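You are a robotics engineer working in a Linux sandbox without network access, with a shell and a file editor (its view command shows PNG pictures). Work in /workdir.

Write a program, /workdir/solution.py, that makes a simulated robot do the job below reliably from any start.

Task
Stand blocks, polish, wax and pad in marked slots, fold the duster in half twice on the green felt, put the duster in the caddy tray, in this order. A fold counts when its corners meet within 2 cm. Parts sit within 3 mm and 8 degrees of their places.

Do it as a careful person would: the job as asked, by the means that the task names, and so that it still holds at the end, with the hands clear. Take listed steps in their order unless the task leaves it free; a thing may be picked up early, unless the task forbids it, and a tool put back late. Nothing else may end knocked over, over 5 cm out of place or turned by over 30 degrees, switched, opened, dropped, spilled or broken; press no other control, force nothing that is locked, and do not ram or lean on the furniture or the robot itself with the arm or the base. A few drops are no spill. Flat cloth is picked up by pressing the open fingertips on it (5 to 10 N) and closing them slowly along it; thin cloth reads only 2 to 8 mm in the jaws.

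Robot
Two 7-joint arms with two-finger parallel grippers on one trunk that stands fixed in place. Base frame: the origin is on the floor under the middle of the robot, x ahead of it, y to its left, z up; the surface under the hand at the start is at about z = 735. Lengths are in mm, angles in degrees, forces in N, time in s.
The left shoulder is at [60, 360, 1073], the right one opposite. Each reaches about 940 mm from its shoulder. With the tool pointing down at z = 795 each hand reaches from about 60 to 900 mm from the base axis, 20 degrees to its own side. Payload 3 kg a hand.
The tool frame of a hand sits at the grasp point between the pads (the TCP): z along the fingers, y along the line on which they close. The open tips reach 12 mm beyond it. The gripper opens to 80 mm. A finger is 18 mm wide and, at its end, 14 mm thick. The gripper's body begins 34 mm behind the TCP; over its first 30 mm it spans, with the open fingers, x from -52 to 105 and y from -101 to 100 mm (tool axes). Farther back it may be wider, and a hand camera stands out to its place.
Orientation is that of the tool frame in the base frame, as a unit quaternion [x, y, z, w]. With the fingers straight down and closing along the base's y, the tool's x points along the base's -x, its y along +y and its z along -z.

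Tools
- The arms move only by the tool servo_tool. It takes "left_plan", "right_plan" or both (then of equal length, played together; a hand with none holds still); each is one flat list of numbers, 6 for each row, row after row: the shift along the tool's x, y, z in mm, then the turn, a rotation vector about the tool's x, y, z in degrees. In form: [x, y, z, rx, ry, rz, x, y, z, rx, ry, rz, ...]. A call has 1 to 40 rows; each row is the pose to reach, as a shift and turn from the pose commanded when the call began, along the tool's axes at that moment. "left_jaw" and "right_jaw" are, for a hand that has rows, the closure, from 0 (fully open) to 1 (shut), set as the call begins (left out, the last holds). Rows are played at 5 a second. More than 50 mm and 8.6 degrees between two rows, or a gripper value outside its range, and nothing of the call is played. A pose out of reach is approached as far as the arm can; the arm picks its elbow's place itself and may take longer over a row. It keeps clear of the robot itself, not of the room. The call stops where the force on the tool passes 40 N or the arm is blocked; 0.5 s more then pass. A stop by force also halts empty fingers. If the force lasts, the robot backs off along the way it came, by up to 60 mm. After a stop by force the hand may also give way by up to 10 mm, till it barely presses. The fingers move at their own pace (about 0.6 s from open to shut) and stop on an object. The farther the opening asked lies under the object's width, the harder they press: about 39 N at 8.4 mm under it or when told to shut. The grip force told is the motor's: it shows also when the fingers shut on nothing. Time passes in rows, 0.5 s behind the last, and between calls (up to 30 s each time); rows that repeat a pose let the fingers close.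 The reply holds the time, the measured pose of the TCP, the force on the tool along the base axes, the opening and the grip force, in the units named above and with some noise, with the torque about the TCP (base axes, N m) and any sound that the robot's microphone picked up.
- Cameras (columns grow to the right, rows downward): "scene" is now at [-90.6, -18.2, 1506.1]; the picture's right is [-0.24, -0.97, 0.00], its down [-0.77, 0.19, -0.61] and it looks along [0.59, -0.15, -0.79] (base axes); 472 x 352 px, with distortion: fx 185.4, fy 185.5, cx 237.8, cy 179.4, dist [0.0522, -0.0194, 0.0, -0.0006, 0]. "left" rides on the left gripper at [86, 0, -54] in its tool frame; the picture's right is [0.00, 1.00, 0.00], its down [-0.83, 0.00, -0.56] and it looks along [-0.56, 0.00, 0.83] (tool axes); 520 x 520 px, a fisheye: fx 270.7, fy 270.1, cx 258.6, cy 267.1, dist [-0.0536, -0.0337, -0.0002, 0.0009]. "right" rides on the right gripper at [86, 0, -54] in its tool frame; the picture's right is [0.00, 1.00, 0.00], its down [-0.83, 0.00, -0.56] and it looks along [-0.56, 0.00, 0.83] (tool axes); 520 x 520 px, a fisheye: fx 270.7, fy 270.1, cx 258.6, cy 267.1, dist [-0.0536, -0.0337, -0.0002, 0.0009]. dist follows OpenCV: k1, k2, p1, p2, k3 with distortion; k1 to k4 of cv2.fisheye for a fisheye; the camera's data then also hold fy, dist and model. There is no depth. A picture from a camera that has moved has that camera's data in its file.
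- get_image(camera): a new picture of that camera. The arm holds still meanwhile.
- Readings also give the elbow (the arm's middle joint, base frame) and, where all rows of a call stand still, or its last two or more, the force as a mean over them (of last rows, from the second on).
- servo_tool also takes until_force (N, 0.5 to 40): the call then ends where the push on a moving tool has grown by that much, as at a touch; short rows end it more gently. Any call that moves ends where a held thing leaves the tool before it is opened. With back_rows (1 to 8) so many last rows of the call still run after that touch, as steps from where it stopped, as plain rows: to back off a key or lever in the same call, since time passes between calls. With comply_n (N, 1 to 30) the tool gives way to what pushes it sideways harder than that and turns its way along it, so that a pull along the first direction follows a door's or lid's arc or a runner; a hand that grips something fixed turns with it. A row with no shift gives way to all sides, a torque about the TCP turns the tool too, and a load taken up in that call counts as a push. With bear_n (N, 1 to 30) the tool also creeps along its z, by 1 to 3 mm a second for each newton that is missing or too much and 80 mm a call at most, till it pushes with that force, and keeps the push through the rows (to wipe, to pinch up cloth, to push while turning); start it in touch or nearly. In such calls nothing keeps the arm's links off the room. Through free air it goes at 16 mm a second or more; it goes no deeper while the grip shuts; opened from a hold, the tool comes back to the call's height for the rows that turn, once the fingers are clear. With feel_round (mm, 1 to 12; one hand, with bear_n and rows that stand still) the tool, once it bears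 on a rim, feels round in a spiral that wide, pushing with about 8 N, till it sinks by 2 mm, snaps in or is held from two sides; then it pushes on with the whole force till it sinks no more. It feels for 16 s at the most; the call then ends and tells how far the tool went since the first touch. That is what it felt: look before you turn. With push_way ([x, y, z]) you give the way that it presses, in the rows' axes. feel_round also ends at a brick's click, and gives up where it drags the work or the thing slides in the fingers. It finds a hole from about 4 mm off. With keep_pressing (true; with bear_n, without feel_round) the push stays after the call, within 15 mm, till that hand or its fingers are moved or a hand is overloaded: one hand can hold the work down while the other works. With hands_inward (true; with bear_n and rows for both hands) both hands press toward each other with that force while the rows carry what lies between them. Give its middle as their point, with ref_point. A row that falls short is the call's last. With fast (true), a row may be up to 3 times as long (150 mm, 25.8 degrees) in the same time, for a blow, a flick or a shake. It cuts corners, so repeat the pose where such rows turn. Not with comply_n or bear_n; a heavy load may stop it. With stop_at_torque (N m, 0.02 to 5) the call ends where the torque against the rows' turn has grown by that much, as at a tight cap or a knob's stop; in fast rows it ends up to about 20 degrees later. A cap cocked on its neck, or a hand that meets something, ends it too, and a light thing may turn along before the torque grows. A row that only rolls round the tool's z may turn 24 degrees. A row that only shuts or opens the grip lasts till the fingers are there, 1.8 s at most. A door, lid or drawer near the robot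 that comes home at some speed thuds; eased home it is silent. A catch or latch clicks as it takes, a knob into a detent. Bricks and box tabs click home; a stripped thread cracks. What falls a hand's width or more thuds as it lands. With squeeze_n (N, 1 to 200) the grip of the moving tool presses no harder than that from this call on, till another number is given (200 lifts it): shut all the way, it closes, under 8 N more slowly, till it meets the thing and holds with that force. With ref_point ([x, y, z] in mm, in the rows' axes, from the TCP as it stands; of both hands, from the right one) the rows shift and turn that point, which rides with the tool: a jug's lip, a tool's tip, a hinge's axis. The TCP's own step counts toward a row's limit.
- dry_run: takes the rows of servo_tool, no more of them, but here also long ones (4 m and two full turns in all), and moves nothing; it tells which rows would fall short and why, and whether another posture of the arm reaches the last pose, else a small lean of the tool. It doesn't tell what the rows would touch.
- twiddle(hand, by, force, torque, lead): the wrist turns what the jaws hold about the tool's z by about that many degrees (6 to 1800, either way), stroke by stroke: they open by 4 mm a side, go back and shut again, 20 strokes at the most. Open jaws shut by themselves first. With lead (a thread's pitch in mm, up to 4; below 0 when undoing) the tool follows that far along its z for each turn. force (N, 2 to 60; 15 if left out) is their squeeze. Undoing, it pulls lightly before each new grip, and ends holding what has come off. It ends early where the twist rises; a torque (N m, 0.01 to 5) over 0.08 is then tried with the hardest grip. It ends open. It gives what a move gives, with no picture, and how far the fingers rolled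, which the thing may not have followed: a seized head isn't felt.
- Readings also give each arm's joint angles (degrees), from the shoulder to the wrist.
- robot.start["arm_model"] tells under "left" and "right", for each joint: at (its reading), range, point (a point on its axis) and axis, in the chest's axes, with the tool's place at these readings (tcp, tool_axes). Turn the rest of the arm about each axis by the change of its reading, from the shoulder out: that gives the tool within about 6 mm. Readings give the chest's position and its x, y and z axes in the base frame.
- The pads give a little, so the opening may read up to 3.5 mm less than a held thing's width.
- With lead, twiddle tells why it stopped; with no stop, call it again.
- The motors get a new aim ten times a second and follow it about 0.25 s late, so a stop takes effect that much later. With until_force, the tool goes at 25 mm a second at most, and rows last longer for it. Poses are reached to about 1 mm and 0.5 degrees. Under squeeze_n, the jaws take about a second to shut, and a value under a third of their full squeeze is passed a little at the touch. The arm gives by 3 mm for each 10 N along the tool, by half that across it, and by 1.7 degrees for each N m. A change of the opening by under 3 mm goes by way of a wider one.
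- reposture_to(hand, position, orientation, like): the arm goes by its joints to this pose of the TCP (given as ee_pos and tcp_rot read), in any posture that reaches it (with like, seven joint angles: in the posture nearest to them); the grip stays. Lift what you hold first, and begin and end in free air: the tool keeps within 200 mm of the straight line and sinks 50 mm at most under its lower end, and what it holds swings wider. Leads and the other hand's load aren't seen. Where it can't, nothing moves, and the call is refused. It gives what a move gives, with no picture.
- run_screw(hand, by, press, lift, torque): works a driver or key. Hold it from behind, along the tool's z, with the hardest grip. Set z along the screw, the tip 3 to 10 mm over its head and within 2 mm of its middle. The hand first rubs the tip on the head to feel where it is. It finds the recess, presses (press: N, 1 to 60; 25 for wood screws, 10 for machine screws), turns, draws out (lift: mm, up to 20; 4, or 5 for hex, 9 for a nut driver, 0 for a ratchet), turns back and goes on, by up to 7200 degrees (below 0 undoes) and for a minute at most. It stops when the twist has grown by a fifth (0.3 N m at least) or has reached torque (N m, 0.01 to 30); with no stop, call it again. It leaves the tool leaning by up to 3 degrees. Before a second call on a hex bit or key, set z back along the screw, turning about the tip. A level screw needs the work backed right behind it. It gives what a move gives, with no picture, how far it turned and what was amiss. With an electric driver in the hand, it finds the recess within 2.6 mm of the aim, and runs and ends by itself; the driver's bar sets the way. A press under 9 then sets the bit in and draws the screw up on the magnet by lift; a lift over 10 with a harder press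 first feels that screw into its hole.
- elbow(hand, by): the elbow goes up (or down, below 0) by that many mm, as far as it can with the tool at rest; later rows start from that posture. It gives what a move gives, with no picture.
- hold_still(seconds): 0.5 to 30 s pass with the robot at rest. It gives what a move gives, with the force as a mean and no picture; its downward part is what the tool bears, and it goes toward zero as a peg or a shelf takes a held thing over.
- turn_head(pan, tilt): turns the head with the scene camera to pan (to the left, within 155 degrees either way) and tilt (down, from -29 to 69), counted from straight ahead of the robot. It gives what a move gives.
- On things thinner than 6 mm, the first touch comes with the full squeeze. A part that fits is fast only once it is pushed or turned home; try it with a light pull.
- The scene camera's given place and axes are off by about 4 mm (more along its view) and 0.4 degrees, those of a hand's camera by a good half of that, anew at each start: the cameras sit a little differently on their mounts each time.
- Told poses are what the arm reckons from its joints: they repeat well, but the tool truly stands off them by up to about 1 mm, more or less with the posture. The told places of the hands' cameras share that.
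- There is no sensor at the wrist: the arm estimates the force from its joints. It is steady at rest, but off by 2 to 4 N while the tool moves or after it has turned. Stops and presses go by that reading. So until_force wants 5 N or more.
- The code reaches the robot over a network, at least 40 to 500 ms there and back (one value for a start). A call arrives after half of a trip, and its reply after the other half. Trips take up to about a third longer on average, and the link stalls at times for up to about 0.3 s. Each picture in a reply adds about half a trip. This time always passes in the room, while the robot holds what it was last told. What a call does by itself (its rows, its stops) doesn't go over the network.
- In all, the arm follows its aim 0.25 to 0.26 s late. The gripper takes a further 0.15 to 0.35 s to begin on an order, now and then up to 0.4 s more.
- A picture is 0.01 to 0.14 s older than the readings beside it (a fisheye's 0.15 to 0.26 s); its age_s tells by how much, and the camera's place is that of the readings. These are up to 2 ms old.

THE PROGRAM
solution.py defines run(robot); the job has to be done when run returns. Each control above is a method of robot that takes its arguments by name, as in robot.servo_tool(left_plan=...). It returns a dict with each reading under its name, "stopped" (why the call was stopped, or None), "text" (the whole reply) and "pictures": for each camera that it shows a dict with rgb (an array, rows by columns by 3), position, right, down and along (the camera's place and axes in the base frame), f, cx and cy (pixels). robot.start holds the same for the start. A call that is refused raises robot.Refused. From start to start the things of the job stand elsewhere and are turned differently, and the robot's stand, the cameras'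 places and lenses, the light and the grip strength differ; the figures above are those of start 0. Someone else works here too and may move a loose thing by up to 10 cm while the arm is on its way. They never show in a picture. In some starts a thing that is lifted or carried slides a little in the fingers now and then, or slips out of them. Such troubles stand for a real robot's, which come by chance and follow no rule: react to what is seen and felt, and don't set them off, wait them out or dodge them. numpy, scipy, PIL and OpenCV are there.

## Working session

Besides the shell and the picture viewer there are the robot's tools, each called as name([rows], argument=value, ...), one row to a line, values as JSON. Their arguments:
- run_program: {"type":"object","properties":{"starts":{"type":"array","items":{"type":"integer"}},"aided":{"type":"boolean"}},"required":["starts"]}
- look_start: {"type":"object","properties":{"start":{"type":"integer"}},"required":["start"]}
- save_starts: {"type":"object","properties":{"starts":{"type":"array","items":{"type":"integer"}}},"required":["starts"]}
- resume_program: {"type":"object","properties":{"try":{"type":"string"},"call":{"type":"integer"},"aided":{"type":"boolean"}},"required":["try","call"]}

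Start 0 reads:
time: 0.0
left_ee_pos: [406.6, 56.9, 1065.9]
left_tcp_rot: [0.0, 1.0, 0.0, 0.0]
left_contact_force: [0.0, 0.0, 0.0]
left_wrist_torque: [0.0, 0.0, 0.0]
left_width: 80.0
left_grip_force: 0.1
left_joint angles: [31.6, -14.7, 9.1, 135.4, 2.7, 59.1, 39.1]
left_elbow: [52.0, 350.0, 1399.0]
right_ee_pos: [546.4, -339.7, 980.2]
right_tcp_rot: [-0.001, 1.0, 0.0, 0.0]
right_contact_force: [0.0, 0.0, 0.0]
right_wrist_torque: [0.0, 0.0, 0.0]
right_width: 80.0
right_grip_force: 0.1
right_joint angles: [2.3, -3.3, 0.0, 137.1, 0.0, 46.2, 2.3]
right_elbow: [123.9, -357.0, 1393.2]
chest position: [-0.2, 0.0, 1072.9]
chest axes: [[1.0, 0.0004, 0.0], [-0.0004, 1.0, 0.0], [0.0, 0.0, 1.0]]
head pan, tilt: [-13.9, 52.3]
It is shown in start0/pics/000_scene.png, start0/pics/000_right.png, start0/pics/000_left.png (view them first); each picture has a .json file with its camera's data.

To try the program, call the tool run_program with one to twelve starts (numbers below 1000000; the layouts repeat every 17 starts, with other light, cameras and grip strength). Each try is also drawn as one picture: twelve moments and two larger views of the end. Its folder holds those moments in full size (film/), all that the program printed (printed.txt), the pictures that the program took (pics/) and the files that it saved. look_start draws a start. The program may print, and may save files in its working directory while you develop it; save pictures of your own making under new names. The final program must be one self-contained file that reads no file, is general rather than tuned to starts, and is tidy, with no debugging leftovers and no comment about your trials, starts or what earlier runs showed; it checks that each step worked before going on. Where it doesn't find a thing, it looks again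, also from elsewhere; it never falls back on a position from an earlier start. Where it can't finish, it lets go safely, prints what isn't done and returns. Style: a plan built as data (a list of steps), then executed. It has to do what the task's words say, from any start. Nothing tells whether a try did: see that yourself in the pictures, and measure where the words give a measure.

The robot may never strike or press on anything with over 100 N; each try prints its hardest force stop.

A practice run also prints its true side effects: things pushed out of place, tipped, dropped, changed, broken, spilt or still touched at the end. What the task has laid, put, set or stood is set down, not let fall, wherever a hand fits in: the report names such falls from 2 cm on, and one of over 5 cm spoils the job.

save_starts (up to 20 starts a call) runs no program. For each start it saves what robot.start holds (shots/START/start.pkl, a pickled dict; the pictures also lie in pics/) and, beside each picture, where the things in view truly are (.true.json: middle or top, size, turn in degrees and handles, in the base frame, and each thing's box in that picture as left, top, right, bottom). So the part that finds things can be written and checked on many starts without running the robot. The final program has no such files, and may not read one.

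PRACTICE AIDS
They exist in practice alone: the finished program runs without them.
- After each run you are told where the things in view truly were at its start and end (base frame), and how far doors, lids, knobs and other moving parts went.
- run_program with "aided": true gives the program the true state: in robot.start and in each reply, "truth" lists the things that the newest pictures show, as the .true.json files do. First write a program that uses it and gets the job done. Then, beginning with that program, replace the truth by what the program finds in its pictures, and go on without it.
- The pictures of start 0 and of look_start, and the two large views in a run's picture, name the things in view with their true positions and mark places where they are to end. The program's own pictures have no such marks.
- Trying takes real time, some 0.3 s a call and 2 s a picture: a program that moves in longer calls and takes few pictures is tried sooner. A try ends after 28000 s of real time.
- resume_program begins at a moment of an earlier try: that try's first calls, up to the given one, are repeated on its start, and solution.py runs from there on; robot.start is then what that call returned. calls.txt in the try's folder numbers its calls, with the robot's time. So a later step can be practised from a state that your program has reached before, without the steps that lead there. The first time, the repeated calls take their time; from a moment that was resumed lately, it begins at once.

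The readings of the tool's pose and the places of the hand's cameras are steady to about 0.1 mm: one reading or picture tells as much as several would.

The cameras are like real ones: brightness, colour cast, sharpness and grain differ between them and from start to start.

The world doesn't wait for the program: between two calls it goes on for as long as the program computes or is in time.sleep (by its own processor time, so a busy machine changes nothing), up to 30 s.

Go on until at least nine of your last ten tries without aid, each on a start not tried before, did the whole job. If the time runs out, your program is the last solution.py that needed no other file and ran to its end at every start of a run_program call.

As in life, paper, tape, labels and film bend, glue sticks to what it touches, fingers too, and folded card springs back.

```bash
cd /workdir; ls -laR . | head -50; cat start0/pics/*.json; nproc; free -g; python3 -c "import cv2, scipy, numpy; print(cv2.__version__, scipy.__version__, numpy.__version__)"; pip list 2>/dev/null
```

```text
.:
total 16
drwxr-xr-x  4 agent agent 4096 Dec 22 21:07 .
drwxr-xr-x 22 root  root  4096 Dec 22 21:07 ..
drwxr-xr-x  2 agent agent 4096 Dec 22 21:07 pics
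drwxr-xr-x  3 agent agent 4096 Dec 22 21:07 start0

./pics:
total 8
drwxr-xr-x 2 agent agent 4096 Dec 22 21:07 .
drwxr-xr-x 4 agent agent 4096 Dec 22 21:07 ..

./start0:
total 12
drwxr-xr-x 3 agent agent 4096 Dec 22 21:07 .
drwxr-xr-x 4 agent agent 4096 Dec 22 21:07 ..
drwxr-xr-x 2 agent agent 4096 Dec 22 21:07 pics

./start0/pics:
total 904
drwxr-xr-x 2 agent agent   4096 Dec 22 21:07 .
drwxr-xr-x 3 agent agent   4096 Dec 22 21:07 ..
-rw-r--r-- 1 agent agent    270 Jan  1  1970 000_left.json
-rw-r--r-- 1 agent agent 358553 Jan  1  1970 000_left.png
-rw-r--r-- 1 agent agent    272 Jan  1  1970 000_right.json
-rw-r--r-- 1 agent agent 312635 Jan  1  1970 000_right.png
-rw-r--r-- 1 agent agent    272 Jan  1  1970 000_scene.json
-rw-r--r-- 1 agent agent 227608 Jan  1  1970 000_scene.png
{"position": [321.4, 57.1, 1120.3], "right": [-0.0001, 1.0, 0.0012], "down": [0.8269, -0.0006, 0.5623], "along": [0.5623, 0.001, -0.8269], "f": 270.7, "cx": 258.6, "cy": 267.1, "fy": 270.1, "dist": [-0.0536, -0.0337, -0.0002, 0.0009], "model": "fisheye", "age_s": 0.188}{"position": [461.3, -339.5, 1034.9], "right": [-0.0004, 1.0, 0.0015], "down": [0.8268, -0.0005, 0.5624], "along": [0.5624, 0.0014, -0.8268], "f": 270.7, "cx": 258.6, "cy": 267.1, "fy": 270.1, "dist": [-0.0536, -0.0337, -0.0002, 0.0009], "model": "fisheye", "age_s": 0.24}{"position": [-90.6, -18.2, 1506.1], "right": [-0.2404, -0.9707, 0.0], "down": [-0.7677, 0.1901, -0.6119], "along": [0.594, -0.1471, -0.7909], "f": 185.4, "cx": 237.8, "cy": 179.4, "fy": 185.5, "dist": [0.0522, -0.0194, 0.0, -0.0006, 0], "model": "radial", "age_s": 0.021}2
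               total        used        free      shared  buff/cache   available
Mem:               3           0           3           0           0           3
Swap:              0           0           0
4.12.0 1.16.1 2.3.5
```

View /workdir/start0/pics/000_scene.png

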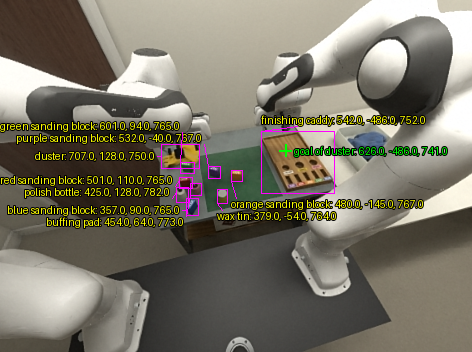

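View /workdir/start0/pics/000_right.png

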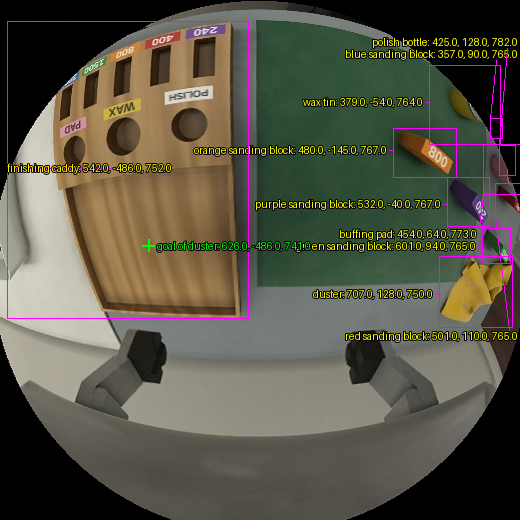

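View /workdir/start0/pics/000_left.png

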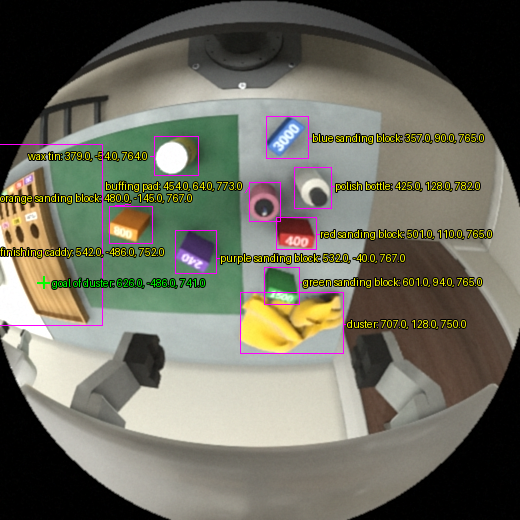

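save_starts(starts=[0,1,2,3,4,5,6,7,8,9,10,11,12,13,14,15,16])

```text
shots/0: start.pkl, pics/000_scene.true.json, pics/000_right.true.json, pics/000_left.true.json
shots/1: start.pkl, pics/000_scene.true.json, pics/000_right.true.json, pics/000_left.true.json
shots/2: start.pkl, pics/000_scene.true.json, pics/000_right.true.json, pics/000_left.true.json
shots/3: start.pkl, pics/000_scene.true.json, pics/000_right.true.json, pics/000_left.true.json
shots/4: start.pkl, pics/000_scene.true.json, pics/000_right.true.json, pics/000_left.true.json
shots/5: start.pkl, pics/000_scene.true.json, pics/000_right.true.json, pics/000_left.true.json
shots/6: start.pkl, pics/000_scene.true.json, pics/000_right.true.json, pics/000_left.true.json
shots/7: start.pkl, pics/000_scene.true.json, pics/000_right.true.json, pics/000_left.true.json
shots/8: start.pkl, pics/000_scene.true.json, pics/000_right.true.json, pics/000_left.true.json
shots/9: start.pkl, pics/000_scene.true.json, pics/000_right.true.json, pics/000_left.true.json
shots/10: start.pkl, pics/000_scene.true.json, pics/000_right.true.json, pics/000_left.true.json
shots/11: start.pkl, pics/000_scene.true.json, pics/000_right.true.json, pics/000_left.true.json
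shots/12: start.pkl, pics/000_scene.true.json, pics/000_right.true.json, pics/000_left.true.json
shots/13: start.pkl, pics/000_scene.true.json, pics/000_right.true.json, pics/000_left.true.json
shots/14: start.pkl, pics/000_scene.true.json, pics/000_right.true.json, pics/000_left.true.json
shots/15: start.pkl, pics/000_scene.true.json, pics/000_right.true.json, pics/000_left.true.json
shots/16: start.pkl, pics/000_scene.true.json, pics/000_right.true.json, pics/000_left.true.json
```

look_start(start=1)

```text
time: 0.0
left_ee_pos: [552.6, 203.8, 1054.0]
left_tcp_rot: [0.0, 1.0, 0.0, 0.0]
left_contact_force: [0.0, 0.0, 0.0]
left_wrist_torque: [0.0, 0.0, 0.0]
left_width: 80.0
left_grip_force: 0.0
left_joint angles: [12.2, -4.2, 5.3, 126.1, 0.4, 58.1, 17.3]
left_elbow: [115.9, 340.0, 1393.9]
right_ee_pos: [596.3, -232.0, 1082.1]
right_tcp_rot: [0.0, 1.0, 0.0, 0.0]
right_contact_force: [0.0, 0.0, 0.0]
right_wrist_torque: [0.0, 0.0, 0.0]
right_width: 80.0
right_grip_force: 0.0
right_joint angles: [8.8, 0.2, 4.6, 116.6, 0.0, 63.2, 13.4]
right_elbow: [141.1, -341.0, 1389.0]
chest position: [0.0, -0.1, 1072.9]
chest axes: [[1.0, 0.0004, 0.0], [-0.0004, 1.0, 0.0], [0.0, 0.0, 1.0]]
head pan, tilt: [-8.0, 50.3]
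pictures: runs/002_start1/pics/000_scene.png, runs/002_start1/pics/000_right.png, runs/002_start1/pics/000_left.png
```

```bash
cd /workdir; ls -la shots/0 shots/0/pics; cat shots/0/pics/000_scene.true.json | python3 -m json.tool --compact; python3 -c "
import pickle
d=pickle.load(open('shots/0/start.pkl','rb'))
for k,v in d.items():
    if k=='pictures':
        for c,p in v.items():
            print(c,{a:(b if a!='rgb' else b.shape) for a,b in p.items()})
    else: print(k,repr(v))
"
```

```text
shots/0:
total 2092
drwxr-xr-x  3 agent agent    4096 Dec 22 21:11 .
drwxr-xr-x 19 agent agent    4096 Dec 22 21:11 ..
drwxr-xr-x  2 agent agent    4096 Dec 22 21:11 pics
-rw-r--r--  1 agent agent 2125851 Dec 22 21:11 start.pkl

shots/0/pics:
total 900
drwxr-xr-x 2 agent agent   4096 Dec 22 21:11 .
drwxr-xr-x 3 agent agent   4096 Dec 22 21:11 ..
-rw-r--r-- 1 agent agent    270 Jan  1  1970 000_left.json
-rw-r--r-- 1 agent agent 355562 Jan  1  1970 000_left.png
-rw-r--r-- 1 agent agent   2107 Jan  1  1970 000_left.true.json
-rw-r--r-- 1 agent agent    272 Jan  1  1970 000_right.json
-rw-r--r-- 1 agent agent 310702 Jan  1  1970 000_right.png
-rw-r--r-- 1 agent agent   2104 Jan  1  1970 000_right.true.json
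-rw-r--r-- 1 agent agent    272 Jan  1  1970 000_scene.json
-rw-r--r-- 1 agent agent 217360 Jan  1  1970 000_scene.png
-rw-r--r-- 1 agent agent   2108 Jan  1  1970 000_scene.true.json
{"time_s":0.0,"things":[{"name":"purple sanding block","centre":[532.0,-40.0,767.0],"size":[20.0,50.0,60.0],"yaw":147.0,"tilt":0,"foot_top_z":[737.0,797.0],"box":[208,166,220,178]},{"name":"red sanding block","centre":[501.0,110.0,765.0],"size":[20.0,50.0,60.0],"yaw":-5.0,"tilt":0,"foot_top_z":[735.0,795.0],"box":[179,177,192,188]},{"name":"orange sanding block","centre":[480.0,-145.0,767.0],"size":[20.0,50.0,60.0],"yaw":-20.0,"tilt":0,"foot_top_z":[737.0,797.0],"box":[231,170,242,181]},{"name":"green sanding block","centre":[601.0,94.0,765.0],"size":[20.0,50.0,60.0],"yaw":-21.0,"tilt":0,"foot_top_z":[735.0,795.0],"box":[180,162,194,173]},{"name":"blue sanding block","centre":[357.0,90.0,765.0],"size":[20.0,50.0,60.0],"yaw":53.0,"tilt":0,"foot_top_z":[735.0,795.0],"box":[186,198,198,215]},{"name":"polish bottle","centre":[425.0,128.0,782.0],"size":[36.0,36.0,94.0],"yaw":83.0,"tilt":0,"foot_top_z":[735.0,829.0],"box":[176,187,188,202]},{"name":"wax tin","centre":[379.0,-54.0,764.0],"size":[44.0,44.0,54.0],"yaw":166.0,"tilt":0,"foot_top_z":[737.0,791.0],"box":[217,189,227,203]},{"name":"buffing pad","centre":[454.0,64.0,773.0],"size":[40.0,40.0,76.0],"yaw":-90.0,"tilt":0,"foot_top_z":[735.0,811.0],"box":[190,183,201,195]},{"name":"duster","centre":[707.0,128.0,750.0],"corners":[[634.0,201.0,759.0],[660.0,33.0,742.0],[777.0,24.0,736.0],[723.0,233.0,741.0]],"top_z":791.0,"own_corners":[[655.0,195.0,736.0],[723.0,233.0,741.0],[724.0,43.0,736.0],[643.0,49.0,736.0]],"lies_open":0.29,"box":[161,144,199,168]},{"name":"green felt","top":[514.0,-156.0,737.0],"size":[370.0,370.0],"yaw":90.0},{"name":"caddy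 tray","top":[626.0,-486.0,741.0],"size":[228.0,216.0],"yaw":-90.0},{"name":"finishing caddy","centre":[542.0,-486.0,752.0],"size":[240.0,396.0,34.0],"yaw":-90.0,"tilt":0,"foot_top_z":[735.0,769.0],"box":[261,131,334,193]}]}
stopped None
text 'time: 0.0\nleft_ee_pos: [406.6, 56.9, 1065.9]\nleft_tcp_rot: [0.0, 1.0, 0.0, 0.0]\nleft_contact_force: [0.0, 0.0, 0.0]\nleft_wrist_torque: [0.0, 0.0, 0.0]\nleft_width: 80.0\nleft_grip_force: 0.1\nleft_joint angles: [31.6, -14.7, 9.1, 135.4, 2.7, 59.1, 39.1]\nleft_elbow: [52.0, 350.0, 1399.0]\nright_ee_pos: [546.4, -339.7, 980.2]\nright_tcp_rot: [-0.001, 1.0, 0.0, 0.0]\nright_contact_force: [0.0, 0.0, 0.0]\nright_wrist_torque: [0.0, 0.0, 0.0]\nright_width: 80.0\nright_grip_force: 0.1\nright_joint angles: [2.3, -3.3, 0.0, 137.1, 0.0, 46.2, 2.3]\nright_elbow: [123.9, -357.0, 1393.2]\nchest position: [-0.2, 0.0, 1072.9]\nchest axes: [[1.0, 0.0004, 0.0], [-0.0004, 1.0, 0.0], [0.0, 0.0, 1.0]]\nhead pan, tilt: [-13.9, 52.3]'
time 0.0
left_ee_pos [406.6, 56.9, 1065.9]
left_tcp_rot [0.0, 1.0, 0.0, 0.0]
left_contact_force [0.0, 0.0, 0.0]
left_wrist_torque [0.0, 0.0, 0.0]
left_width 80.0
left_grip_force 0.1
left_joint angles [31.6, -14.7, 9.1, 135.4, 2.7, 59.1, 39.1]
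left_elbow [52.0, 350.0, 1399.0]
right_ee_pos [546.4, -339.7, 980.2]
right_tcp_rot [-0.001, 1.0, 0.0, 0.0]
right_contact_force [0.0, 0.0, 0.0]
right_wrist_torque [0.0, 0.0, 0.0]
right_width 80.0
right_grip_force 0.1
right_joint angles [2.3, -3.3, 0.0, 137.1, 0.0, 46.2, 2.3]
right_elbow [123.9, -357.0, 1393.2]
chest position [-0.2, 0.0, 1072.9]
chest axes [[1.0, 0.0004, 0.0], [-0.0004, 1.0, 0.0], [0.0, 0.0, 1.0]]
head pan, tilt [-13.9, 52.3]
scene {'position': array([ -90.6,  -18.2, 1506.1]), 'right': array([-0.2404, -0.9707,  0.    ]), 'down': array([-0.7677,  0.1901, -0.6119]), 'along': array([ 0.594 , -0.1471, -0.7909]), 'f': 185.4, 'cx': 237.8, 'cy': 179.4, 'fy': 185.5, 'dist': array([ 0.0522, -0.0194,  0.    , -0.0006,  0.    ]), 'model': 'radial', 'age_s': 0.021, 'rgb': (352, 472, 3)}
right {'position': array([ 461.3, -339.5, 1034.9]), 'right': array([-4.0e-04,  1.0e+00,  1.5e-03]), 'down': array([ 8.268e-01, -5.000e-04,  5.624e-01]), 'along': array([ 0.5624,  0.0014, -0.8268]), 'f': 270.7, 'cx': 258.6, 'cy': 267.1, 'fy': 270.1, 'dist': array([-0.0536, -0.0337, -0.0002,  0.0009]), 'model': 'fisheye', 'age_s': 0.24, 'rgb': (520, 520, 3)}
left {'position': array([ 321.4,   57.1, 1120.3]), 'right': array([-1.0e-04,  1.0e+00,  1.2e-03]), 'down': array([ 8.269e-01, -6.000e-04,  5.623e-01]), 'along': array([ 0.5623,  0.001 , -0.8269]), 'f': 270.7, 'cx': 258.6, 'cy': 267.1, 'fy': 270.1, 'dist': array([-0.0536, -0.0337, -0.0002,  0.0009]), 'model': 'fisheye', 'age_s': 0.188, 'rgb': (520, 520, 3)}
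arm_model {'left': {'at': [31.64, -14.7, 9.11, 135.43, 2.69, 59.1, 39.08], 'range': [[-164.0, 164.0], [-99.0, 99.0], [-164.0, 164.0], [6.0, 174.0], [-164.0, 164.0], [-33.0, 179.0], [-209.0, 119.0]], 'point': [[60.0, 360.0, 0.0], [60.0, 360.0, 0.0], [-8.3, 402.0, 305.7], [52.0, 349.6, 326.3], [338.2, 112.2, 199.9], [338.2, 112.2, 199.9], [406.6, 56.7, 93.0]], 'axis': [[0.0, 0.0, -1.0], [0.5245, 0.8514, 0.0], [0.216, -0.1331, -0.9673], [0.6483, 0.7604, 0.0402], [-0.6663, 0.5409, 0.5133], [0.6303, 0.7764, -0.0001], [-0.0002, 0.0002, 1.0]], 'slides': [False, False, False, False, False, False, False], 'tcp': [406.6, 56.7, -7.0], 'tool_axes': [[-1.0, -0.0001, -0.0002], [-0.0001, 1.0, -0.0002], [0.0002, -0.0002, -1.0]]}, 'right': {'at': [2.31, -3.28, 0.03, 137.06, 0.02, 46.2, 2.29], 'range': [[-164.0, 164.0], [-99.0, 99.0], [-164.0, 164.0], [6.0, 174.0], [-164.0, 164.0], [-33.0, 179.0], [-209.0, 119.0]], 'point': [[60.0, -360.0, 0.0], [60.0, -360.0, 0.0], [41.9, -360.7, 315.5], [124.2, -357.4, 320.2], [458.3, -343.7, 114.1], [458.3, -343.7, 114.1], [546.3, -340.1, 7.2]], 'axis': [[0.0, 0.0, 1.0], [-0.0404, 0.9992, 0.0], [-0.0572, -0.0023, 0.9984], [-0.0409, 0.9992, 0.0], [0.7215, 0.0295, -0.6918], [-0.0406, 0.9992, 0.0002], [0.0005, 0.0003, -1.0]], 'slides': [False, False, False, False, False, False, False], 'tcp': [546.3, -340.1, -92.8], 'tool_axes': [[-1.0, -0.0006, -0.0005], [-0.0006, 1.0, 0.0003], [0.0005, 0.0003, -1.0]]}}
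```

```bash
cd /workdir; python3 -c "
import json,pickle
for s in range(17):
    th={}
    for c in ['scene','left','right']:
        for t in json.load(open(f'shots/{s}/pics/000_{c}.true.json'))['things']: th[t['name']]=t
    d=pickle.load(open(f'shots/{s}/start.pkl','rb'))
    print('==',s,d['left_ee_pos'],d['right_ee_pos'],d['head pan, tilt'],d['chest position'], d['left_tcp_rot'], d['right_tcp_rot'])
    for n,t in th.items():
        t=dict(t);t.pop('box',None);t.pop('name')
        print('  ',n,*[v for k,v in t.items() if k not in ('corners',)])
"
python3 -c "
from PIL import Image
import pickle
for c in ['scene','left','right']:
  for k in range(2):
    ims=[Image.fromarray(pickle.load(open(f'/workdir/shots/{s}/start.pkl','rb'))['pictures'][c]['rgb']) for s in range(k*9,min(17,k*9+9))]
    w,h=ims[0].size
    M=Image.new('RGB',(w*3,h*3))
    for i,im in enumerate(ims): M.paste(im,(i%3*w,i//3*h))
    M.save(f'/tmp/m_{c}{k}.png')
"
```

```text
== 0 [406.6, 56.9, 1065.9] [546.4, -339.7, 980.2] [-13.9, 52.3] [-0.2, 0.0, 1072.9] [0.0, 1.0, 0.0, 0.0] [-0.001, 1.0, 0.0, 0.0]
   purple sanding block [532.0, -40.0, 767.0] [20.0, 50.0, 60.0] 147.0 0 [737.0, 797.0]
   red sanding block [501.0, 110.0, 765.0] [20.0, 50.0, 60.0] -5.0 0 [735.0, 795.0]
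   orange sanding block [480.0, -145.0, 767.0] [20.0, 50.0, 60.0] -20.0 0 [737.0, 797.0]
   green sanding block [601.0, 94.0, 765.0] [20.0, 50.0, 60.0] -21.0 0 [735.0, 795.0]
   blue sanding block [357.0, 90.0, 765.0] [20.0, 50.0, 60.0] 53.0 0 [735.0, 795.0]
   polish bottle [425.0, 128.0, 782.0] [36.0, 36.0, 94.0] 83.0 0 [735.0, 829.0]
   wax tin [379.0, -54.0, 764.0] [44.0, 44.0, 54.0] 166.0 0 [737.0, 791.0]
   buffing pad [454.0, 64.0, 773.0] [40.0, 40.0, 76.0] -90.0 0 [735.0, 811.0]
   duster [707.0, 128.0, 750.0] 791.0 [[655.0, 195.0, 736.0], [723.0, 233.0, 741.0], [724.0, 43.0, 736.0], [643.0, 49.0, 736.0]] 0.29
   green felt [514.0, -156.0, 737.0] [370.0, 370.0] 90.0
   caddy tray [626.0, -486.0, 741.0] [228.0, 216.0] -90.0
   finishing caddy [542.0, -486.0, 752.0] [240.0, 396.0, 34.0] -90.0 0 [735.0, 769.0]
== 1 [552.6, 203.8, 1054.0] [596.3, -232.0, 1082.1] [-8.0, 50.3] [0.0, -0.1, 1072.9] [0.0, 1.0, 0.0, 0.0] [0.0, 1.0, 0.0, 0.0]
   purple sanding block [453.0, 259.0, 765.0] [20.0, 50.0, 60.0] 79.0 0 [735.0, 795.0]
   red sanding block [464.0, 142.0, 765.0] [20.0, 50.0, 60.0] 8.0 0 [735.0, 795.0]
   orange sanding block [413.0, -77.0, 767.0] [20.0, 50.0, 60.0] -95.0 0 [737.0, 797.0]
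   green sanding block [396.0, 45.0, 767.0] [20.0, 50.0, 60.0] -146.0 0 [737.0, 797.0]
   blue sanding block [422.0, -21.0, 767.0] [20.0, 50.0, 60.0] 113.0 0 [737.0, 797.0]
   polish bottle [375.0, 228.0, 782.0] [36.0, 36.0, 94.0] 15.0 0 [735.0, 829.0]
   wax tin [539.0, 147.0, 762.0] [44.0, 44.0, 54.0] 169.0 0 [735.0, 789.0]
   buffing pad [395.0, 139.0, 773.0] [40.0, 40.0, 76.0] -69.0 0 [735.0, 811.0]
   duster [753.0, 128.0, 753.0] 800.0 [[717.0, 229.0, 738.0], [801.0, 218.0, 747.0], [753.0, 29.0, 736.0], [654.0, 111.0, 736.0]] 0.25
   green felt [514.0, -106.0, 737.0] [370.0, 370.0] 90.0
   caddy tray [626.0, -436.0, 741.0] [228.0, 216.0] -90.0
   finishing caddy [542.0, -436.0, 752.0] [240.0, 396.0, 34.0] -90.0 0 [735.0, 769.0]
== 2 [563.2, 265.0, 1008.9] [549.4, -250.0, 1067.9] [-7.8, 49.5] [0.0, 0.1, 1073.1] [0.0, 1.0, 0.0, 0.0] [-0.001, 1.0, 0.0, -0.001]
   purple sanding block [501.0, -39.0, 767.0] [20.0, 50.0, 60.0] -116.0 0 [737.0, 797.0]
   red sanding block [495.0, 107.0, 765.0] [20.0, 50.0, 60.0] 143.0 0 [735.0, 795.0]
   orange sanding block [694.0, -54.0, 767.0] [20.0, 50.0, 60.0] -133.0 0 [737.0, 797.0]
   green sanding block [432.0, 131.0, 765.0] [20.0, 50.0, 60.0] -3.0 0 [735.0, 795.0]
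   blue sanding block [377.0, 137.0, 765.0] [20.0, 50.0, 60.0] -162.0 0 [735.0, 795.0]
   polish bottle [534.0, 186.0, 782.0] [36.0, 36.0, 94.0] -176.0 0 [735.0, 829.0]
   wax tin [466.0, 273.0, 762.0] [44.0, 44.0, 54.0] -158.0 0 [735.0, 789.0]
   buffing pad [555.0, 26.0, 775.0] [40.0, 40.0, 76.0] -104.0 0 [737.0, 813.0]
   duster [803.0, 161.0, 752.0] 795.0 [[732.0, 242.0, 736.0], [822.0, 262.0, 744.0], [817.0, 65.0, 736.0], [710.0, 168.0, 741.0]] 0.28
   green felt [564.0, -106.0, 737.0] [370.0, 370.0] 90.0
   caddy tray [676.0, -436.0, 741.0] [228.0, 216.0] -90.0
   finishing caddy [592.0, -436.0, 752.0] [240.0, 396.0, 34.0] -90.0 0 [735.0, 769.0]
== 3 [597.6, 159.6, 1016.6] [616.0, -308.8, 1066.5] [-11.1, 50.0] [0.1, -0.2, 1073.1] [0.0, 1.0, 0.0, 0.0] [0.0, 1.0, 0.0, 0.0]
   purple sanding block [643.0, -58.0, 767.0] [20.0, 50.0, 60.0] 175.0 0 [737.0, 797.0]
   red sanding block [353.0, 168.0, 765.0] [20.0, 50.0, 60.0] 54.0 0 [735.0, 795.0]
   orange sanding block [430.0, 109.0, 765.0] [20.0, 50.0, 60.0] 38.0 0 [735.0, 795.0]
   green sanding block [441.0, 188.0, 765.0] [20.0, 50.0, 60.0] -105.0 0 [735.0, 795.0]
   blue sanding block [364.0, 78.0, 765.0] [20.0, 50.0, 60.0] 165.0 0 [735.0, 795.0]
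   polish bottle [544.0, 196.0, 782.0] [36.0, 36.0, 94.0] 39.0 0 [735.0, 829.0]
   wax tin [499.0, 101.0, 762.0] [44.0, 44.0, 54.0] 86.0 0 [735.0, 789.0]
   buffing pad [536.0, -92.0, 775.0] [40.0, 40.0, 76.0] 122.0 0 [737.0, 813.0]
   duster [754.0, 56.0, 752.0] 797.0 [[688.0, 139.0, 739.0], [772.0, 150.0, 736.0], [756.0, -31.0, 736.0], [670.0, 10.0, 738.0]] 0.26
   green felt [514.0, -156.0, 737.0] [370.0, 370.0] 90.0
   caddy tray [626.0, -486.0, 741.0] [228.0, 216.0] -90.0
   finishing caddy [542.0, -486.0, 752.0] [240.0, 396.0, 34.0] -90.0 0 [735.0, 769.0]
   door lever [922.0, 412.0, 1021.0] [[844.0, 442.0, 1022.0]] turns [-1.0, 0.0, 0.0] [902.0, 372.0, 1020.0] -0.0 [0.0, 40.0]
== 4 [552.7, 310.5, 1009.6] [496.4, -205.2, 1073.6] [-13.0, 55.2] [-0.0, -0.0, 1073.0] [-0.001, 1.0, 0.0, 0.001] [0.0, 1.0, 0.0, 0.0]
   purple sanding block [336.0, 137.0, 765.0] [20.0, 50.0, 60.0] 4.0 0 [735.0, 795.0]
   red sanding block [459.0, 110.0, 765.0] [20.0, 50.0, 60.0] 147.0 0 [735.0, 795.0]
   orange sanding block [533.0, 113.0, 765.0] [20.0, 50.0, 60.0] 74.0 0 [735.0, 795.0]
   green sanding block [307.0, 223.0, 765.0] [20.0, 50.0, 60.0] -150.0 0 [735.0, 795.0]
   blue sanding block [397.0, 117.0, 765.0] [20.0, 50.0, 60.0] 22.0 0 [735.0, 795.0]
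   polish bottle [421.0, 239.0, 782.0] [36.0, 36.0, 94.0] 91.0 0 [735.0, 829.0]
   wax tin [535.0, 171.0, 762.0] [44.0, 44.0, 54.0] -102.0 0 [735.0, 789.0]
   buffing pad [352.0, 28.0, 775.0] [40.0, 40.0, 76.0] 10.0 0 [737.0, 813.0]
   duster [670.0, 109.0, 751.0] 801.0 [[597.0, 180.0, 740.0], [685.0, 197.0, 736.0], [668.0, 49.0, 736.0], [594.0, 55.0, 738.0]] 0.24
   green felt [464.0, -106.0, 737.0] [370.0, 370.0] 90.0
   caddy tray [576.0, -436.0, 741.0] [228.0, 216.0] -90.0
   door lever [872.0, 462.0, 1021.0] [[794.0, 492.0, 1022.0]] turns [-1.0, 0.0, 0.0] [852.0, 422.0, 1020.0] -0.0 [0.0, 40.0]
   finishing caddy [492.0, -436.0, 752.0] [240.0, 396.0, 34.0] -90.0 0 [735.0, 769.0]
== 5 [513.7, 250.0, 1004.5] [663.4, -161.2, 997.3] [-6.3, 51.8] [0.0, 0.0, 1073.1] [0.0, 1.0, 0.0, 0.0] [-0.001, 1.0, 0.0, 0.0]
   purple sanding block [350.0, 288.0, 765.0] [20.0, 50.0, 60.0] 142.0 0 [735.0, 795.0]
   red sanding block [363.0, 6.0, 767.0] [20.0, 50.0, 60.0] -132.0 0 [737.0, 797.0]
   orange sanding block [386.0, 96.0, 767.0] [20.0, 50.0, 60.0] -68.0 0 [737.0, 797.0]
   green sanding block [445.0, 261.0, 765.0] [20.0, 50.0, 60.0] -101.0 0 [735.0, 795.0]
   blue sanding block [362.0, 212.0, 765.0] [20.0, 50.0, 60.0] -18.0 0 [735.0, 795.0]
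   polish bottle [569.0, 281.0, 782.0] [36.0, 36.0, 94.0] -148.0 0 [735.0, 829.0]
   wax tin [550.0, 202.0, 762.0] [44.0, 44.0, 54.0] 34.0 0 [735.0, 789.0]
   buffing pad [416.0, 202.0, 773.0] [40.0, 40.0, 76.0] -87.0 0 [735.0, 811.0]
   duster [731.0, 172.0, 750.0] 790.0 [[668.0, 201.0, 736.0], [706.0, 272.0, 741.0], [779.0, 92.0, 736.0], [670.0, 134.0, 736.0]] 0.26
   green felt [514.0, -56.0, 737.0] [370.0, 370.0] 90.0
   caddy tray [626.0, -386.0, 741.0] [228.0, 216.0] -90.0
   finishing caddy [542.0, -386.0, 752.0] [240.0, 396.0, 34.0] -90.0 0 [735.0, 769.0]
== 6 [467.4, 260.2, 1002.4] [572.0, -170.4, 1007.8] [-3.3, 50.8] [-0.0, 0.0, 1073.0] [-0.001, 1.0, 0.0, 0.0] [0.0, 1.0, 0.0, 0.0]
   purple sanding block [469.0, 210.0, 765.0] [20.0, 50.0, 60.0] -27.0 0 [735.0, 795.0]
   red sanding block [333.0, 209.0, 765.0] [20.0, 50.0, 60.0] -158.0 0 [735.0, 795.0]
   orange sanding block [507.0, 52.0, 767.0] [20.0, 50.0, 60.0] 106.0 0 [737.0, 797.0]
   green sanding block [577.0, 293.0, 765.0] [20.0, 50.0, 60.0] 170.0 0 [735.0, 795.0]
   blue sanding block [464.0, -14.0, 767.0] [20.0, 50.0, 60.0] -150.0 0 [737.0, 797.0]
   polish bottle [513.0, 300.0, 782.0] [36.0, 36.0, 94.0] -78.0 0 [735.0, 829.0]
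   wax tin [579.0, 198.0, 762.0] [44.0, 44.0, 54.0] -159.0 0 [735.0, 789.0]
   buffing pad [408.0, 298.0, 773.0] [40.0, 40.0, 76.0] 161.0 0 [735.0, 811.0]
   duster [750.0, 211.0, 751.0] 794.0 [[669.0, 294.0, 736.0], [746.0, 308.0, 741.0], [794.0, 108.0, 736.0], [662.0, 193.0, 741.0]] 0.26
   green felt [514.0, -56.0, 737.0] [370.0, 370.0] 90.0
   caddy tray [626.0, -386.0, 741.0] [228.0, 216.0] -90.0
   finishing caddy [542.0, -386.0, 752.0] [240.0, 396.0, 34.0] -90.0 0 [735.0, 769.0]
== 7 [459.1, 275.5, 988.9] [483.4, -192.0, 1000.4] [0.3, 50.4] [0.2, -0.1, 1073.0] [0.0, 1.0, 0.0, 0.0] [0.0, 1.0, 0.0, 0.0]
   purple sanding block [439.0, 8.0, 767.0] [20.0, 50.0, 60.0] 112.0 0 [737.0, 797.0]
   red sanding block [387.0, 312.0, 765.0] [20.0, 50.0, 60.0] -84.0 0 [735.0, 795.0]
   orange sanding block [431.0, 191.0, 765.0] [20.0, 50.0, 60.0] 70.0 0 [735.0, 795.0]
   green sanding block [613.0, 90.0, 767.0] [20.0, 50.0, 60.0] 9.0 0 [737.0, 797.0]
   blue sanding block [402.0, 254.0, 765.0] [20.0, 50.0, 60.0] 56.0 0 [735.0, 795.0]
   polish bottle [507.0, 222.0, 782.0] [36.0, 36.0, 94.0] -86.0 0 [735.0, 829.0]
   wax tin [485.0, 295.0, 762.0] [44.0, 44.0, 54.0] -162.0 0 [735.0, 789.0]
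   buffing pad [403.0, 74.0, 775.0] [40.0, 40.0, 76.0] 58.0 0 [737.0, 813.0]
   duster [738.0, 213.0, 750.0] 788.0 [[668.0, 256.0, 736.0], [725.0, 310.0, 736.0], [766.0, 134.0, 736.0], [676.0, 130.0, 736.0]] 0.25
   green felt [514.0, -56.0, 737.0] [370.0, 370.0] 90.0
   caddy tray [626.0, -386.0, 741.0] [228.0, 216.0] -90.0
   finishing caddy [542.0, -386.0, 752.0] [240.0, 396.0, 34.0] -90.0 0 [735.0, 769.0]
== 8 [516.8, 212.0, 1052.3] [471.6, -258.0, 1048.6] [-13.3, 50.8] [-0.1, 0.0, 1073.2] [0.0, 1.0, 0.0, 0.0] [0.0, 1.0, 0.0, 0.0]
   purple sanding block [515.0, 131.0, 765.0] [20.0, 50.0, 60.0] 112.0 0 [735.0, 795.0]
   red sanding block [372.0, 80.0, 765.0] [20.0, 50.0, 60.0] 175.0 0 [735.0, 795.0]
   orange sanding block [437.0, 70.0, 765.0] [20.0, 50.0, 60.0] -103.0 0 [735.0, 795.0]
   green sanding block [461.0, -35.0, 767.0] [20.0, 50.0, 60.0] 120.0 0 [737.0, 797.0]
   blue sanding block [668.0, -35.0, 767.0] [20.0, 50.0, 60.0] -112.0 0 [737.0, 797.0]
   polish bottle [662.0, 186.0, 782.0] [36.0, 36.0, 94.0] -52.0 0 [735.0, 829.0]
   wax tin [626.0, 94.0, 762.0] [44.0, 44.0, 54.0] 32.0 0 [735.0, 789.0]
   buffing pad [567.0, -64.0, 775.0] [40.0, 40.0, 76.0] 69.0 0 [737.0, 813.0]
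   duster [772.0, 54.0, 752.0] 801.0 [[701.0, 139.0, 745.0], [786.0, 149.0, 736.0], [788.0, -40.0, 736.0], [682.0, 38.0, 736.0]] 0.26
   green felt [564.0, -156.0, 737.0] [370.0, 370.0] 90.0
   caddy tray [676.0, -486.0, 741.0] [228.0, 216.0] -90.0
   finishing caddy [592.0, -486.0, 752.0] [240.0, 396.0, 34.0] -90.0 0 [735.0, 769.0]
== 9 [486.7, 215.9, 1034.5] [481.8, -184.2, 1026.0] [-7.8, 52.5] [-0.0, -0.1, 1072.9] [-0.001, 1.0, 0.0, 0.0] [0.0, 1.0, 0.0, 0.0]
   purple sanding block [393.0, 41.0, 767.0] [20.0, 50.0, 60.0] 11.0 0 [737.0, 797.0]
   red sanding block [567.0, 193.0, 765.0] [20.0, 50.0, 60.0] 150.0 0 [735.0, 795.0]
   orange sanding block [454.0, 271.0, 765.0] [20.0, 50.0, 60.0] -173.0 0 [735.0, 795.0]
   green sanding block [417.0, 148.0, 765.0] [20.0, 50.0, 60.0] -68.0 0 [735.0, 795.0]
   blue sanding block [352.0, 112.0, 767.0] [20.0, 50.0, 60.0] 22.0 0 [737.0, 797.0]
   polish bottle [589.0, 264.0, 782.0] [36.0, 36.0, 94.0] -179.0 0 [735.0, 829.0]
   wax tin [555.0, 14.0, 764.0] [44.0, 44.0, 54.0] -127.0 0 [737.0, 791.0]
   buffing pad [342.0, 267.0, 773.0] [40.0, 40.0, 76.0] -147.0 0 [735.0, 811.0]
   duster [753.0, 173.0, 750.0] 792.0 [[685.0, 246.0, 736.0], [768.0, 266.0, 741.0], [788.0, 73.0, 736.0], [672.0, 134.0, 737.0]] 0.26
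   green felt [514.0, -56.0, 737.0] [370.0, 370.0] 90.0
   caddy tray [626.0, -386.0, 741.0] [228.0, 216.0] -90.0
   finishing caddy [542.0, -386.0, 752.0] [240.0, 396.0, 34.0] -90.0 0 [735.0, 769.0]
== 10 [494.6, 264.1, 995.3] [503.0, -134.9, 1006.2] [-13.5, 55.7] [-0.1, -0.0, 1073.1] [0.0, 1.0, 0.0, 0.0] [-0.001, 1.0, 0.0, 0.0]
   purple sanding block [474.0, 218.0, 765.0] [20.0, 50.0, 60.0] -129.0 0 [735.0, 795.0]
   red sanding block [305.0, 164.0, 765.0] [20.0, 50.0, 60.0] 21.0 0 [735.0, 795.0]
   orange sanding block [409.0, 230.0, 765.0] [20.0, 50.0, 60.0] -162.0 0 [735.0, 795.0]
   green sanding block [359.0, 227.0, 765.0] [20.0, 50.0, 60.0] 18.0 0 [735.0, 795.0]
   blue sanding block [398.0, 36.0, 767.0] [20.0, 50.0, 60.0] -60.0 0 [737.0, 797.0]
   polish bottle [376.0, 149.0, 782.0] [36.0, 36.0, 94.0] 29.0 0 [735.0, 829.0]
   wax tin [452.0, 148.0, 762.0] [44.0, 44.0, 54.0] 79.0 0 [735.0, 789.0]
   buffing pad [557.0, -80.0, 775.0] [40.0, 40.0, 76.0] 86.0 0 [737.0, 813.0]
   duster [687.0, 145.0, 752.0] 794.0 [[641.0, 222.0, 737.0], [730.0, 231.0, 743.0], [677.0, 57.0, 736.0], [599.0, 133.0, 736.0]] 0.25
   green felt [464.0, -106.0, 737.0] [370.0, 370.0] 90.0
   caddy tray [576.0, -436.0, 741.0] [228.0, 216.0] -90.0
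   finishing caddy [492.0, -436.0, 752.0] [240.0, 396.0, 34.0] -90.0 0 [735.0, 769.0]
== 11 [563.3, 379.7, 1056.6] [498.1, -179.1, 1003.5] [-1.8, 52.1] [-0.1, -0.2, 1073.0] [-0.001, 1.0, 0.0, 0.0] [0.0, 1.0, 0.0, 0.0]
   purple sanding block [378.0, 11.0, 767.0] [20.0, 50.0, 60.0] 9.0 0 [737.0, 797.0]
   red sanding block [509.0, 240.0, 765.0] [20.0, 50.0, 60.0] -142.0 0 [735.0, 795.0]
   orange sanding block [416.0, 279.0, 765.0] [20.0, 50.0, 60.0] 173.0 0 [735.0, 795.0]
   green sanding block [484.0, 55.0, 767.0] [20.0, 50.0, 60.0] 94.0 0 [737.0, 797.0]
   blue sanding block [489.0, 173.0, 765.0] [20.0, 50.0, 60.0] -102.0 0 [735.0, 795.0]
   polish bottle [570.0, 246.0, 782.0] [36.0, 36.0, 94.0] -79.0 0 [735.0, 829.0]
   wax tin [401.0, 190.0, 762.0] [44.0, 44.0, 54.0] 154.0 0 [735.0, 789.0]
   buffing pad [311.0, 203.0, 773.0] [40.0, 40.0, 76.0] -74.0 0 [735.0, 811.0]
   duster [684.0, 224.0, 752.0] 799.0 [[620.0, 305.0, 736.0], [704.0, 322.0, 746.0], [693.0, 132.0, 736.0], [584.0, 206.0, 736.0]] 0.26
   green felt [464.0, -56.0, 737.0] [370.0, 370.0] 90.0
   caddy tray [576.0, -386.0, 741.0] [228.0, 216.0] -90.0
   finishing caddy [492.0, -386.0, 752.0] [240.0, 396.0, 34.0] -90.0 0 [735.0, 769.0]
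== 12 [538.7, 188.1, 1019.6] [616.0, -330.3, 981.6] [-16.2, 54.8] [0.2, 0.0, 1073.0] [-0.001, 1.0, 0.0, 0.0] [-0.001, 1.0, 0.0, -0.001]
   purple sanding block [583.0, -57.0, 767.0] [20.0, 50.0, 60.0] 124.0 0 [737.0, 797.0]
   red sanding block [527.0, 90.0, 765.0] [20.0, 50.0, 60.0] 53.0 0 [735.0, 795.0]
   orange sanding block [281.0, 64.0, 765.0] [20.0, 50.0, 60.0] -139.0 0 [735.0, 795.0]
   green sanding block [306.0, -72.0, 767.0] [20.0, 50.0, 60.0] -172.0 0 [737.0, 797.0]
   blue sanding block [435.0, 172.0, 765.0] [20.0, 50.0, 60.0] -121.0 0 [735.0, 795.0]
   polish bottle [527.0, -121.0, 784.0] [36.0, 36.0, 94.0] -158.0 0 [737.0, 831.0]
   wax tin [399.0, 98.0, 762.0] [44.0, 44.0, 54.0] -66.0 0 [735.0, 789.0]
   buffing pad [349.0, -4.0, 775.0] [40.0, 40.0, 76.0] -73.0 0 [737.0, 813.0]
   duster [718.0, 95.0, 751.0] 804.0 [[634.0, 149.0, 744.0], [710.0, 194.0, 738.0], [763.0, 4.0, 736.0], [652.0, 46.0, 737.0]] 0.28
   green felt [464.0, -156.0, 737.0] [370.0, 370.0] 90.0
   caddy tray [576.0, -486.0, 741.0] [228.0, 216.0] -90.0
   finishing caddy [492.0, -486.0, 752.0] [240.0, 396.0, 34.0] -90.0 0 [735.0, 769.0]
   door lever [872.0, 412.0, 1021.0] [[794.0, 442.0, 1022.0]] turns [-1.0, 0.0, 0.0] [852.0, 372.0, 1020.0] -0.0 [0.0, 40.0]
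== 13 [530.7, 192.7, 1045.0] [540.5, -257.2, 1028.7] [-1.8, 51.7] [-0.1, -0.0, 1073.0] [0.0, 1.0, 0.0, 0.001] [0.0, 1.0, 0.0, -0.001]
   purple sanding block [643.0, 34.0, 767.0] [20.0, 50.0, 60.0] -102.0 0 [737.0, 797.0]
   red sanding block [432.0, 234.0, 765.0] [20.0, 50.0, 60.0] 16.0 0 [735.0, 795.0]
   orange sanding block [505.0, -8.0, 767.0] [20.0, 50.0, 60.0] 131.0 0 [737.0, 797.0]
   green sanding block [376.0, 179.0, 765.0] [20.0, 50.0, 60.0] 156.0 0 [735.0, 795.0]
   blue sanding block [562.0, -18.0, 767.0] [20.0, 50.0, 60.0] -174.0 0 [737.0, 797.0]
   polish bottle [537.0, 286.0, 782.0] [36.0, 36.0, 94.0] -90.0 0 [735.0, 829.0]
   wax tin [603.0, 224.0, 762.0] [44.0, 44.0, 54.0] -98.0 0 [735.0, 789.0]
   buffing pad [509.0, 216.0, 773.0] [40.0, 40.0, 76.0] -117.0 0 [735.0, 811.0]
   duster [732.0, 153.0, 752.0] 794.0 [[671.0, 233.0, 740.0], [758.0, 247.0, 742.0], [738.0, 58.0, 736.0], [642.0, 115.0, 738.0]] 0.26
   green felt [514.0, -56.0, 737.0] [370.0, 370.0] 90.0
   caddy tray [626.0, -386.0, 741.0] [228.0, 216.0] -90.0
   finishing caddy [542.0, -386.0, 752.0] [240.0, 396.0, 34.0] -90.0 0 [735.0, 769.0]
== 14 [500.7, 279.1, 1078.5] [521.8, -195.6, 1003.1] [-7.3, 50.5] [0.2, -0.0, 1073.0] [0.0, 1.0, 0.0, 0.0] [0.0, 1.0, 0.0, 0.0]
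   purple sanding block [503.0, 173.0, 765.0] [20.0, 50.0, 60.0] -61.0 0 [735.0, 795.0]
   red sanding block [382.0, 49.0, 767.0] [20.0, 50.0, 60.0] 145.0 0 [737.0, 797.0]
   orange sanding block [433.0, 207.0, 765.0] [20.0, 50.0, 60.0] -174.0 0 [735.0, 795.0]
   green sanding block [370.0, 201.0, 765.0] [20.0, 50.0, 60.0] 33.0 0 [735.0, 795.0]
   blue sanding block [587.0, 28.0, 767.0] [20.0, 50.0, 60.0] -39.0 0 [737.0, 797.0]
   polish bottle [508.0, 249.0, 782.0] [36.0, 36.0, 94.0] -77.0 0 [735.0, 829.0]
   wax tin [596.0, 176.0, 762.0] [44.0, 44.0, 54.0] 25.0 0 [735.0, 789.0]
   buffing pad [383.0, 130.0, 773.0] [40.0, 40.0, 76.0] 20.0 0 [735.0, 811.0]
   duster [742.0, 107.0, 752.0] 796.0 [[686.0, 206.0, 736.0], [779.0, 202.0, 737.0], [726.0, 40.0, 736.0], [668.0, 76.0, 738.0]] 0.25
   green felt [514.0, -106.0, 737.0] [370.0, 370.0] 90.0
   caddy tray [626.0, -436.0, 741.0] [228.0, 216.0] -90.0
   finishing caddy [542.0, -436.0, 752.0] [240.0, 396.0, 34.0] -90.0 0 [735.0, 769.0]
== 15 [446.0, 266.8, 1056.5] [627.0, -268.8, 983.5] [-5.7, 52.0] [-0.1, 0.1, 1073.1] [0.001, 1.0, 0.001, 0.0] [0.0, 1.0, 0.0, 0.001]
   purple sanding block [332.0, 257.0, 765.0] [20.0, 50.0, 60.0] -117.0 0 [735.0, 795.0]
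   red sanding block [375.0, -39.0, 767.0] [20.0, 50.0, 60.0] -124.0 0 [737.0, 797.0]
   orange sanding block [533.0, -18.0, 767.0] [20.0, 50.0, 60.0] -100.0 0 [737.0, 797.0]
   green sanding block [494.0, 190.0, 765.0] [20.0, 50.0, 60.0] -89.0 0 [735.0, 795.0]
   blue sanding block [345.0, 77.0, 767.0] [20.0, 50.0, 60.0] 34.0 0 [737.0, 797.0]
   polish bottle [406.0, 214.0, 782.0] [36.0, 36.0, 94.0] -173.0 0 [735.0, 829.0]
   wax tin [484.0, 256.0, 762.0] [44.0, 44.0, 54.0] 17.0 0 [735.0, 789.0]
   buffing pad [524.0, 139.0, 774.0] [40.0, 40.0, 76.0] 85.0 5 [735.0, 814.0]
   duster [692.0, 169.0, 750.0] 792.0 [[606.0, 228.0, 736.0], [686.0, 266.0, 745.0], [724.0, 94.0, 736.0], [624.0, 100.0, 738.0]] 0.26
   green felt [464.0, -56.0, 737.0] [370.0, 370.0] 90.0
   caddy tray [576.0, -386.0, 741.0] [228.0, 216.0] -90.0
   finishing caddy [492.0, -386.0, 752.0] [240.0, 396.0, 34.0] -90.0 0 [735.0, 769.0]
== 16 [469.0, 302.1, 1055.3] [499.8, -164.1, 1013.8] [-2.2, 49.1] [-0.0, -0.1, 1073.0] [-0.001, 1.0, 0.0, 0.001] [0.0, 1.0, 0.0, 0.0]
   purple sanding block [543.0, 188.0, 765.0] [20.0, 50.0, 60.0] -133.0 0 [735.0, 795.0]
   red sanding block [478.0, 225.0, 765.0] [20.0, 50.0, 60.0] 26.0 0 [735.0, 795.0]
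   orange sanding block [540.0, 264.0, 765.0] [20.0, 50.0, 60.0] 124.0 0 [735.0, 795.0]
   green sanding block [402.0, 210.0, 765.0] [20.0, 50.0, 60.0] 124.0 0 [735.0, 795.0]
   blue sanding block [736.0, 34.0, 767.0] [20.0, 50.0, 60.0] -165.0 0 [737.0, 797.0]
   polish bottle [397.0, 295.0, 782.0] [36.0, 36.0, 94.0] 162.0 0 [735.0, 829.0]
   wax tin [606.0, 271.0, 762.0] [44.0, 44.0, 54.0] -95.0 0 [735.0, 789.0]
   buffing pad [468.0, 30.0, 775.0] [40.0, 40.0, 76.0] -79.0 0 [737.0, 813.0]
   duster [809.0, 203.0, 751.0] 796.0 [[741.0, 285.0, 736.0], [826.0, 294.0, 739.0], [827.0, 120.0, 736.0], [710.0, 168.0, 737.0]] 0.27
   green felt [564.0, -56.0, 737.0] [370.0, 370.0] 90.0
   caddy tray [676.0, -386.0, 741.0] [228.0, 216.0] -90.0
   finishing caddy [592.0, -386.0, 752.0] [240.0, 396.0, 34.0] -90.0 0 [735.0, 769.0]
```

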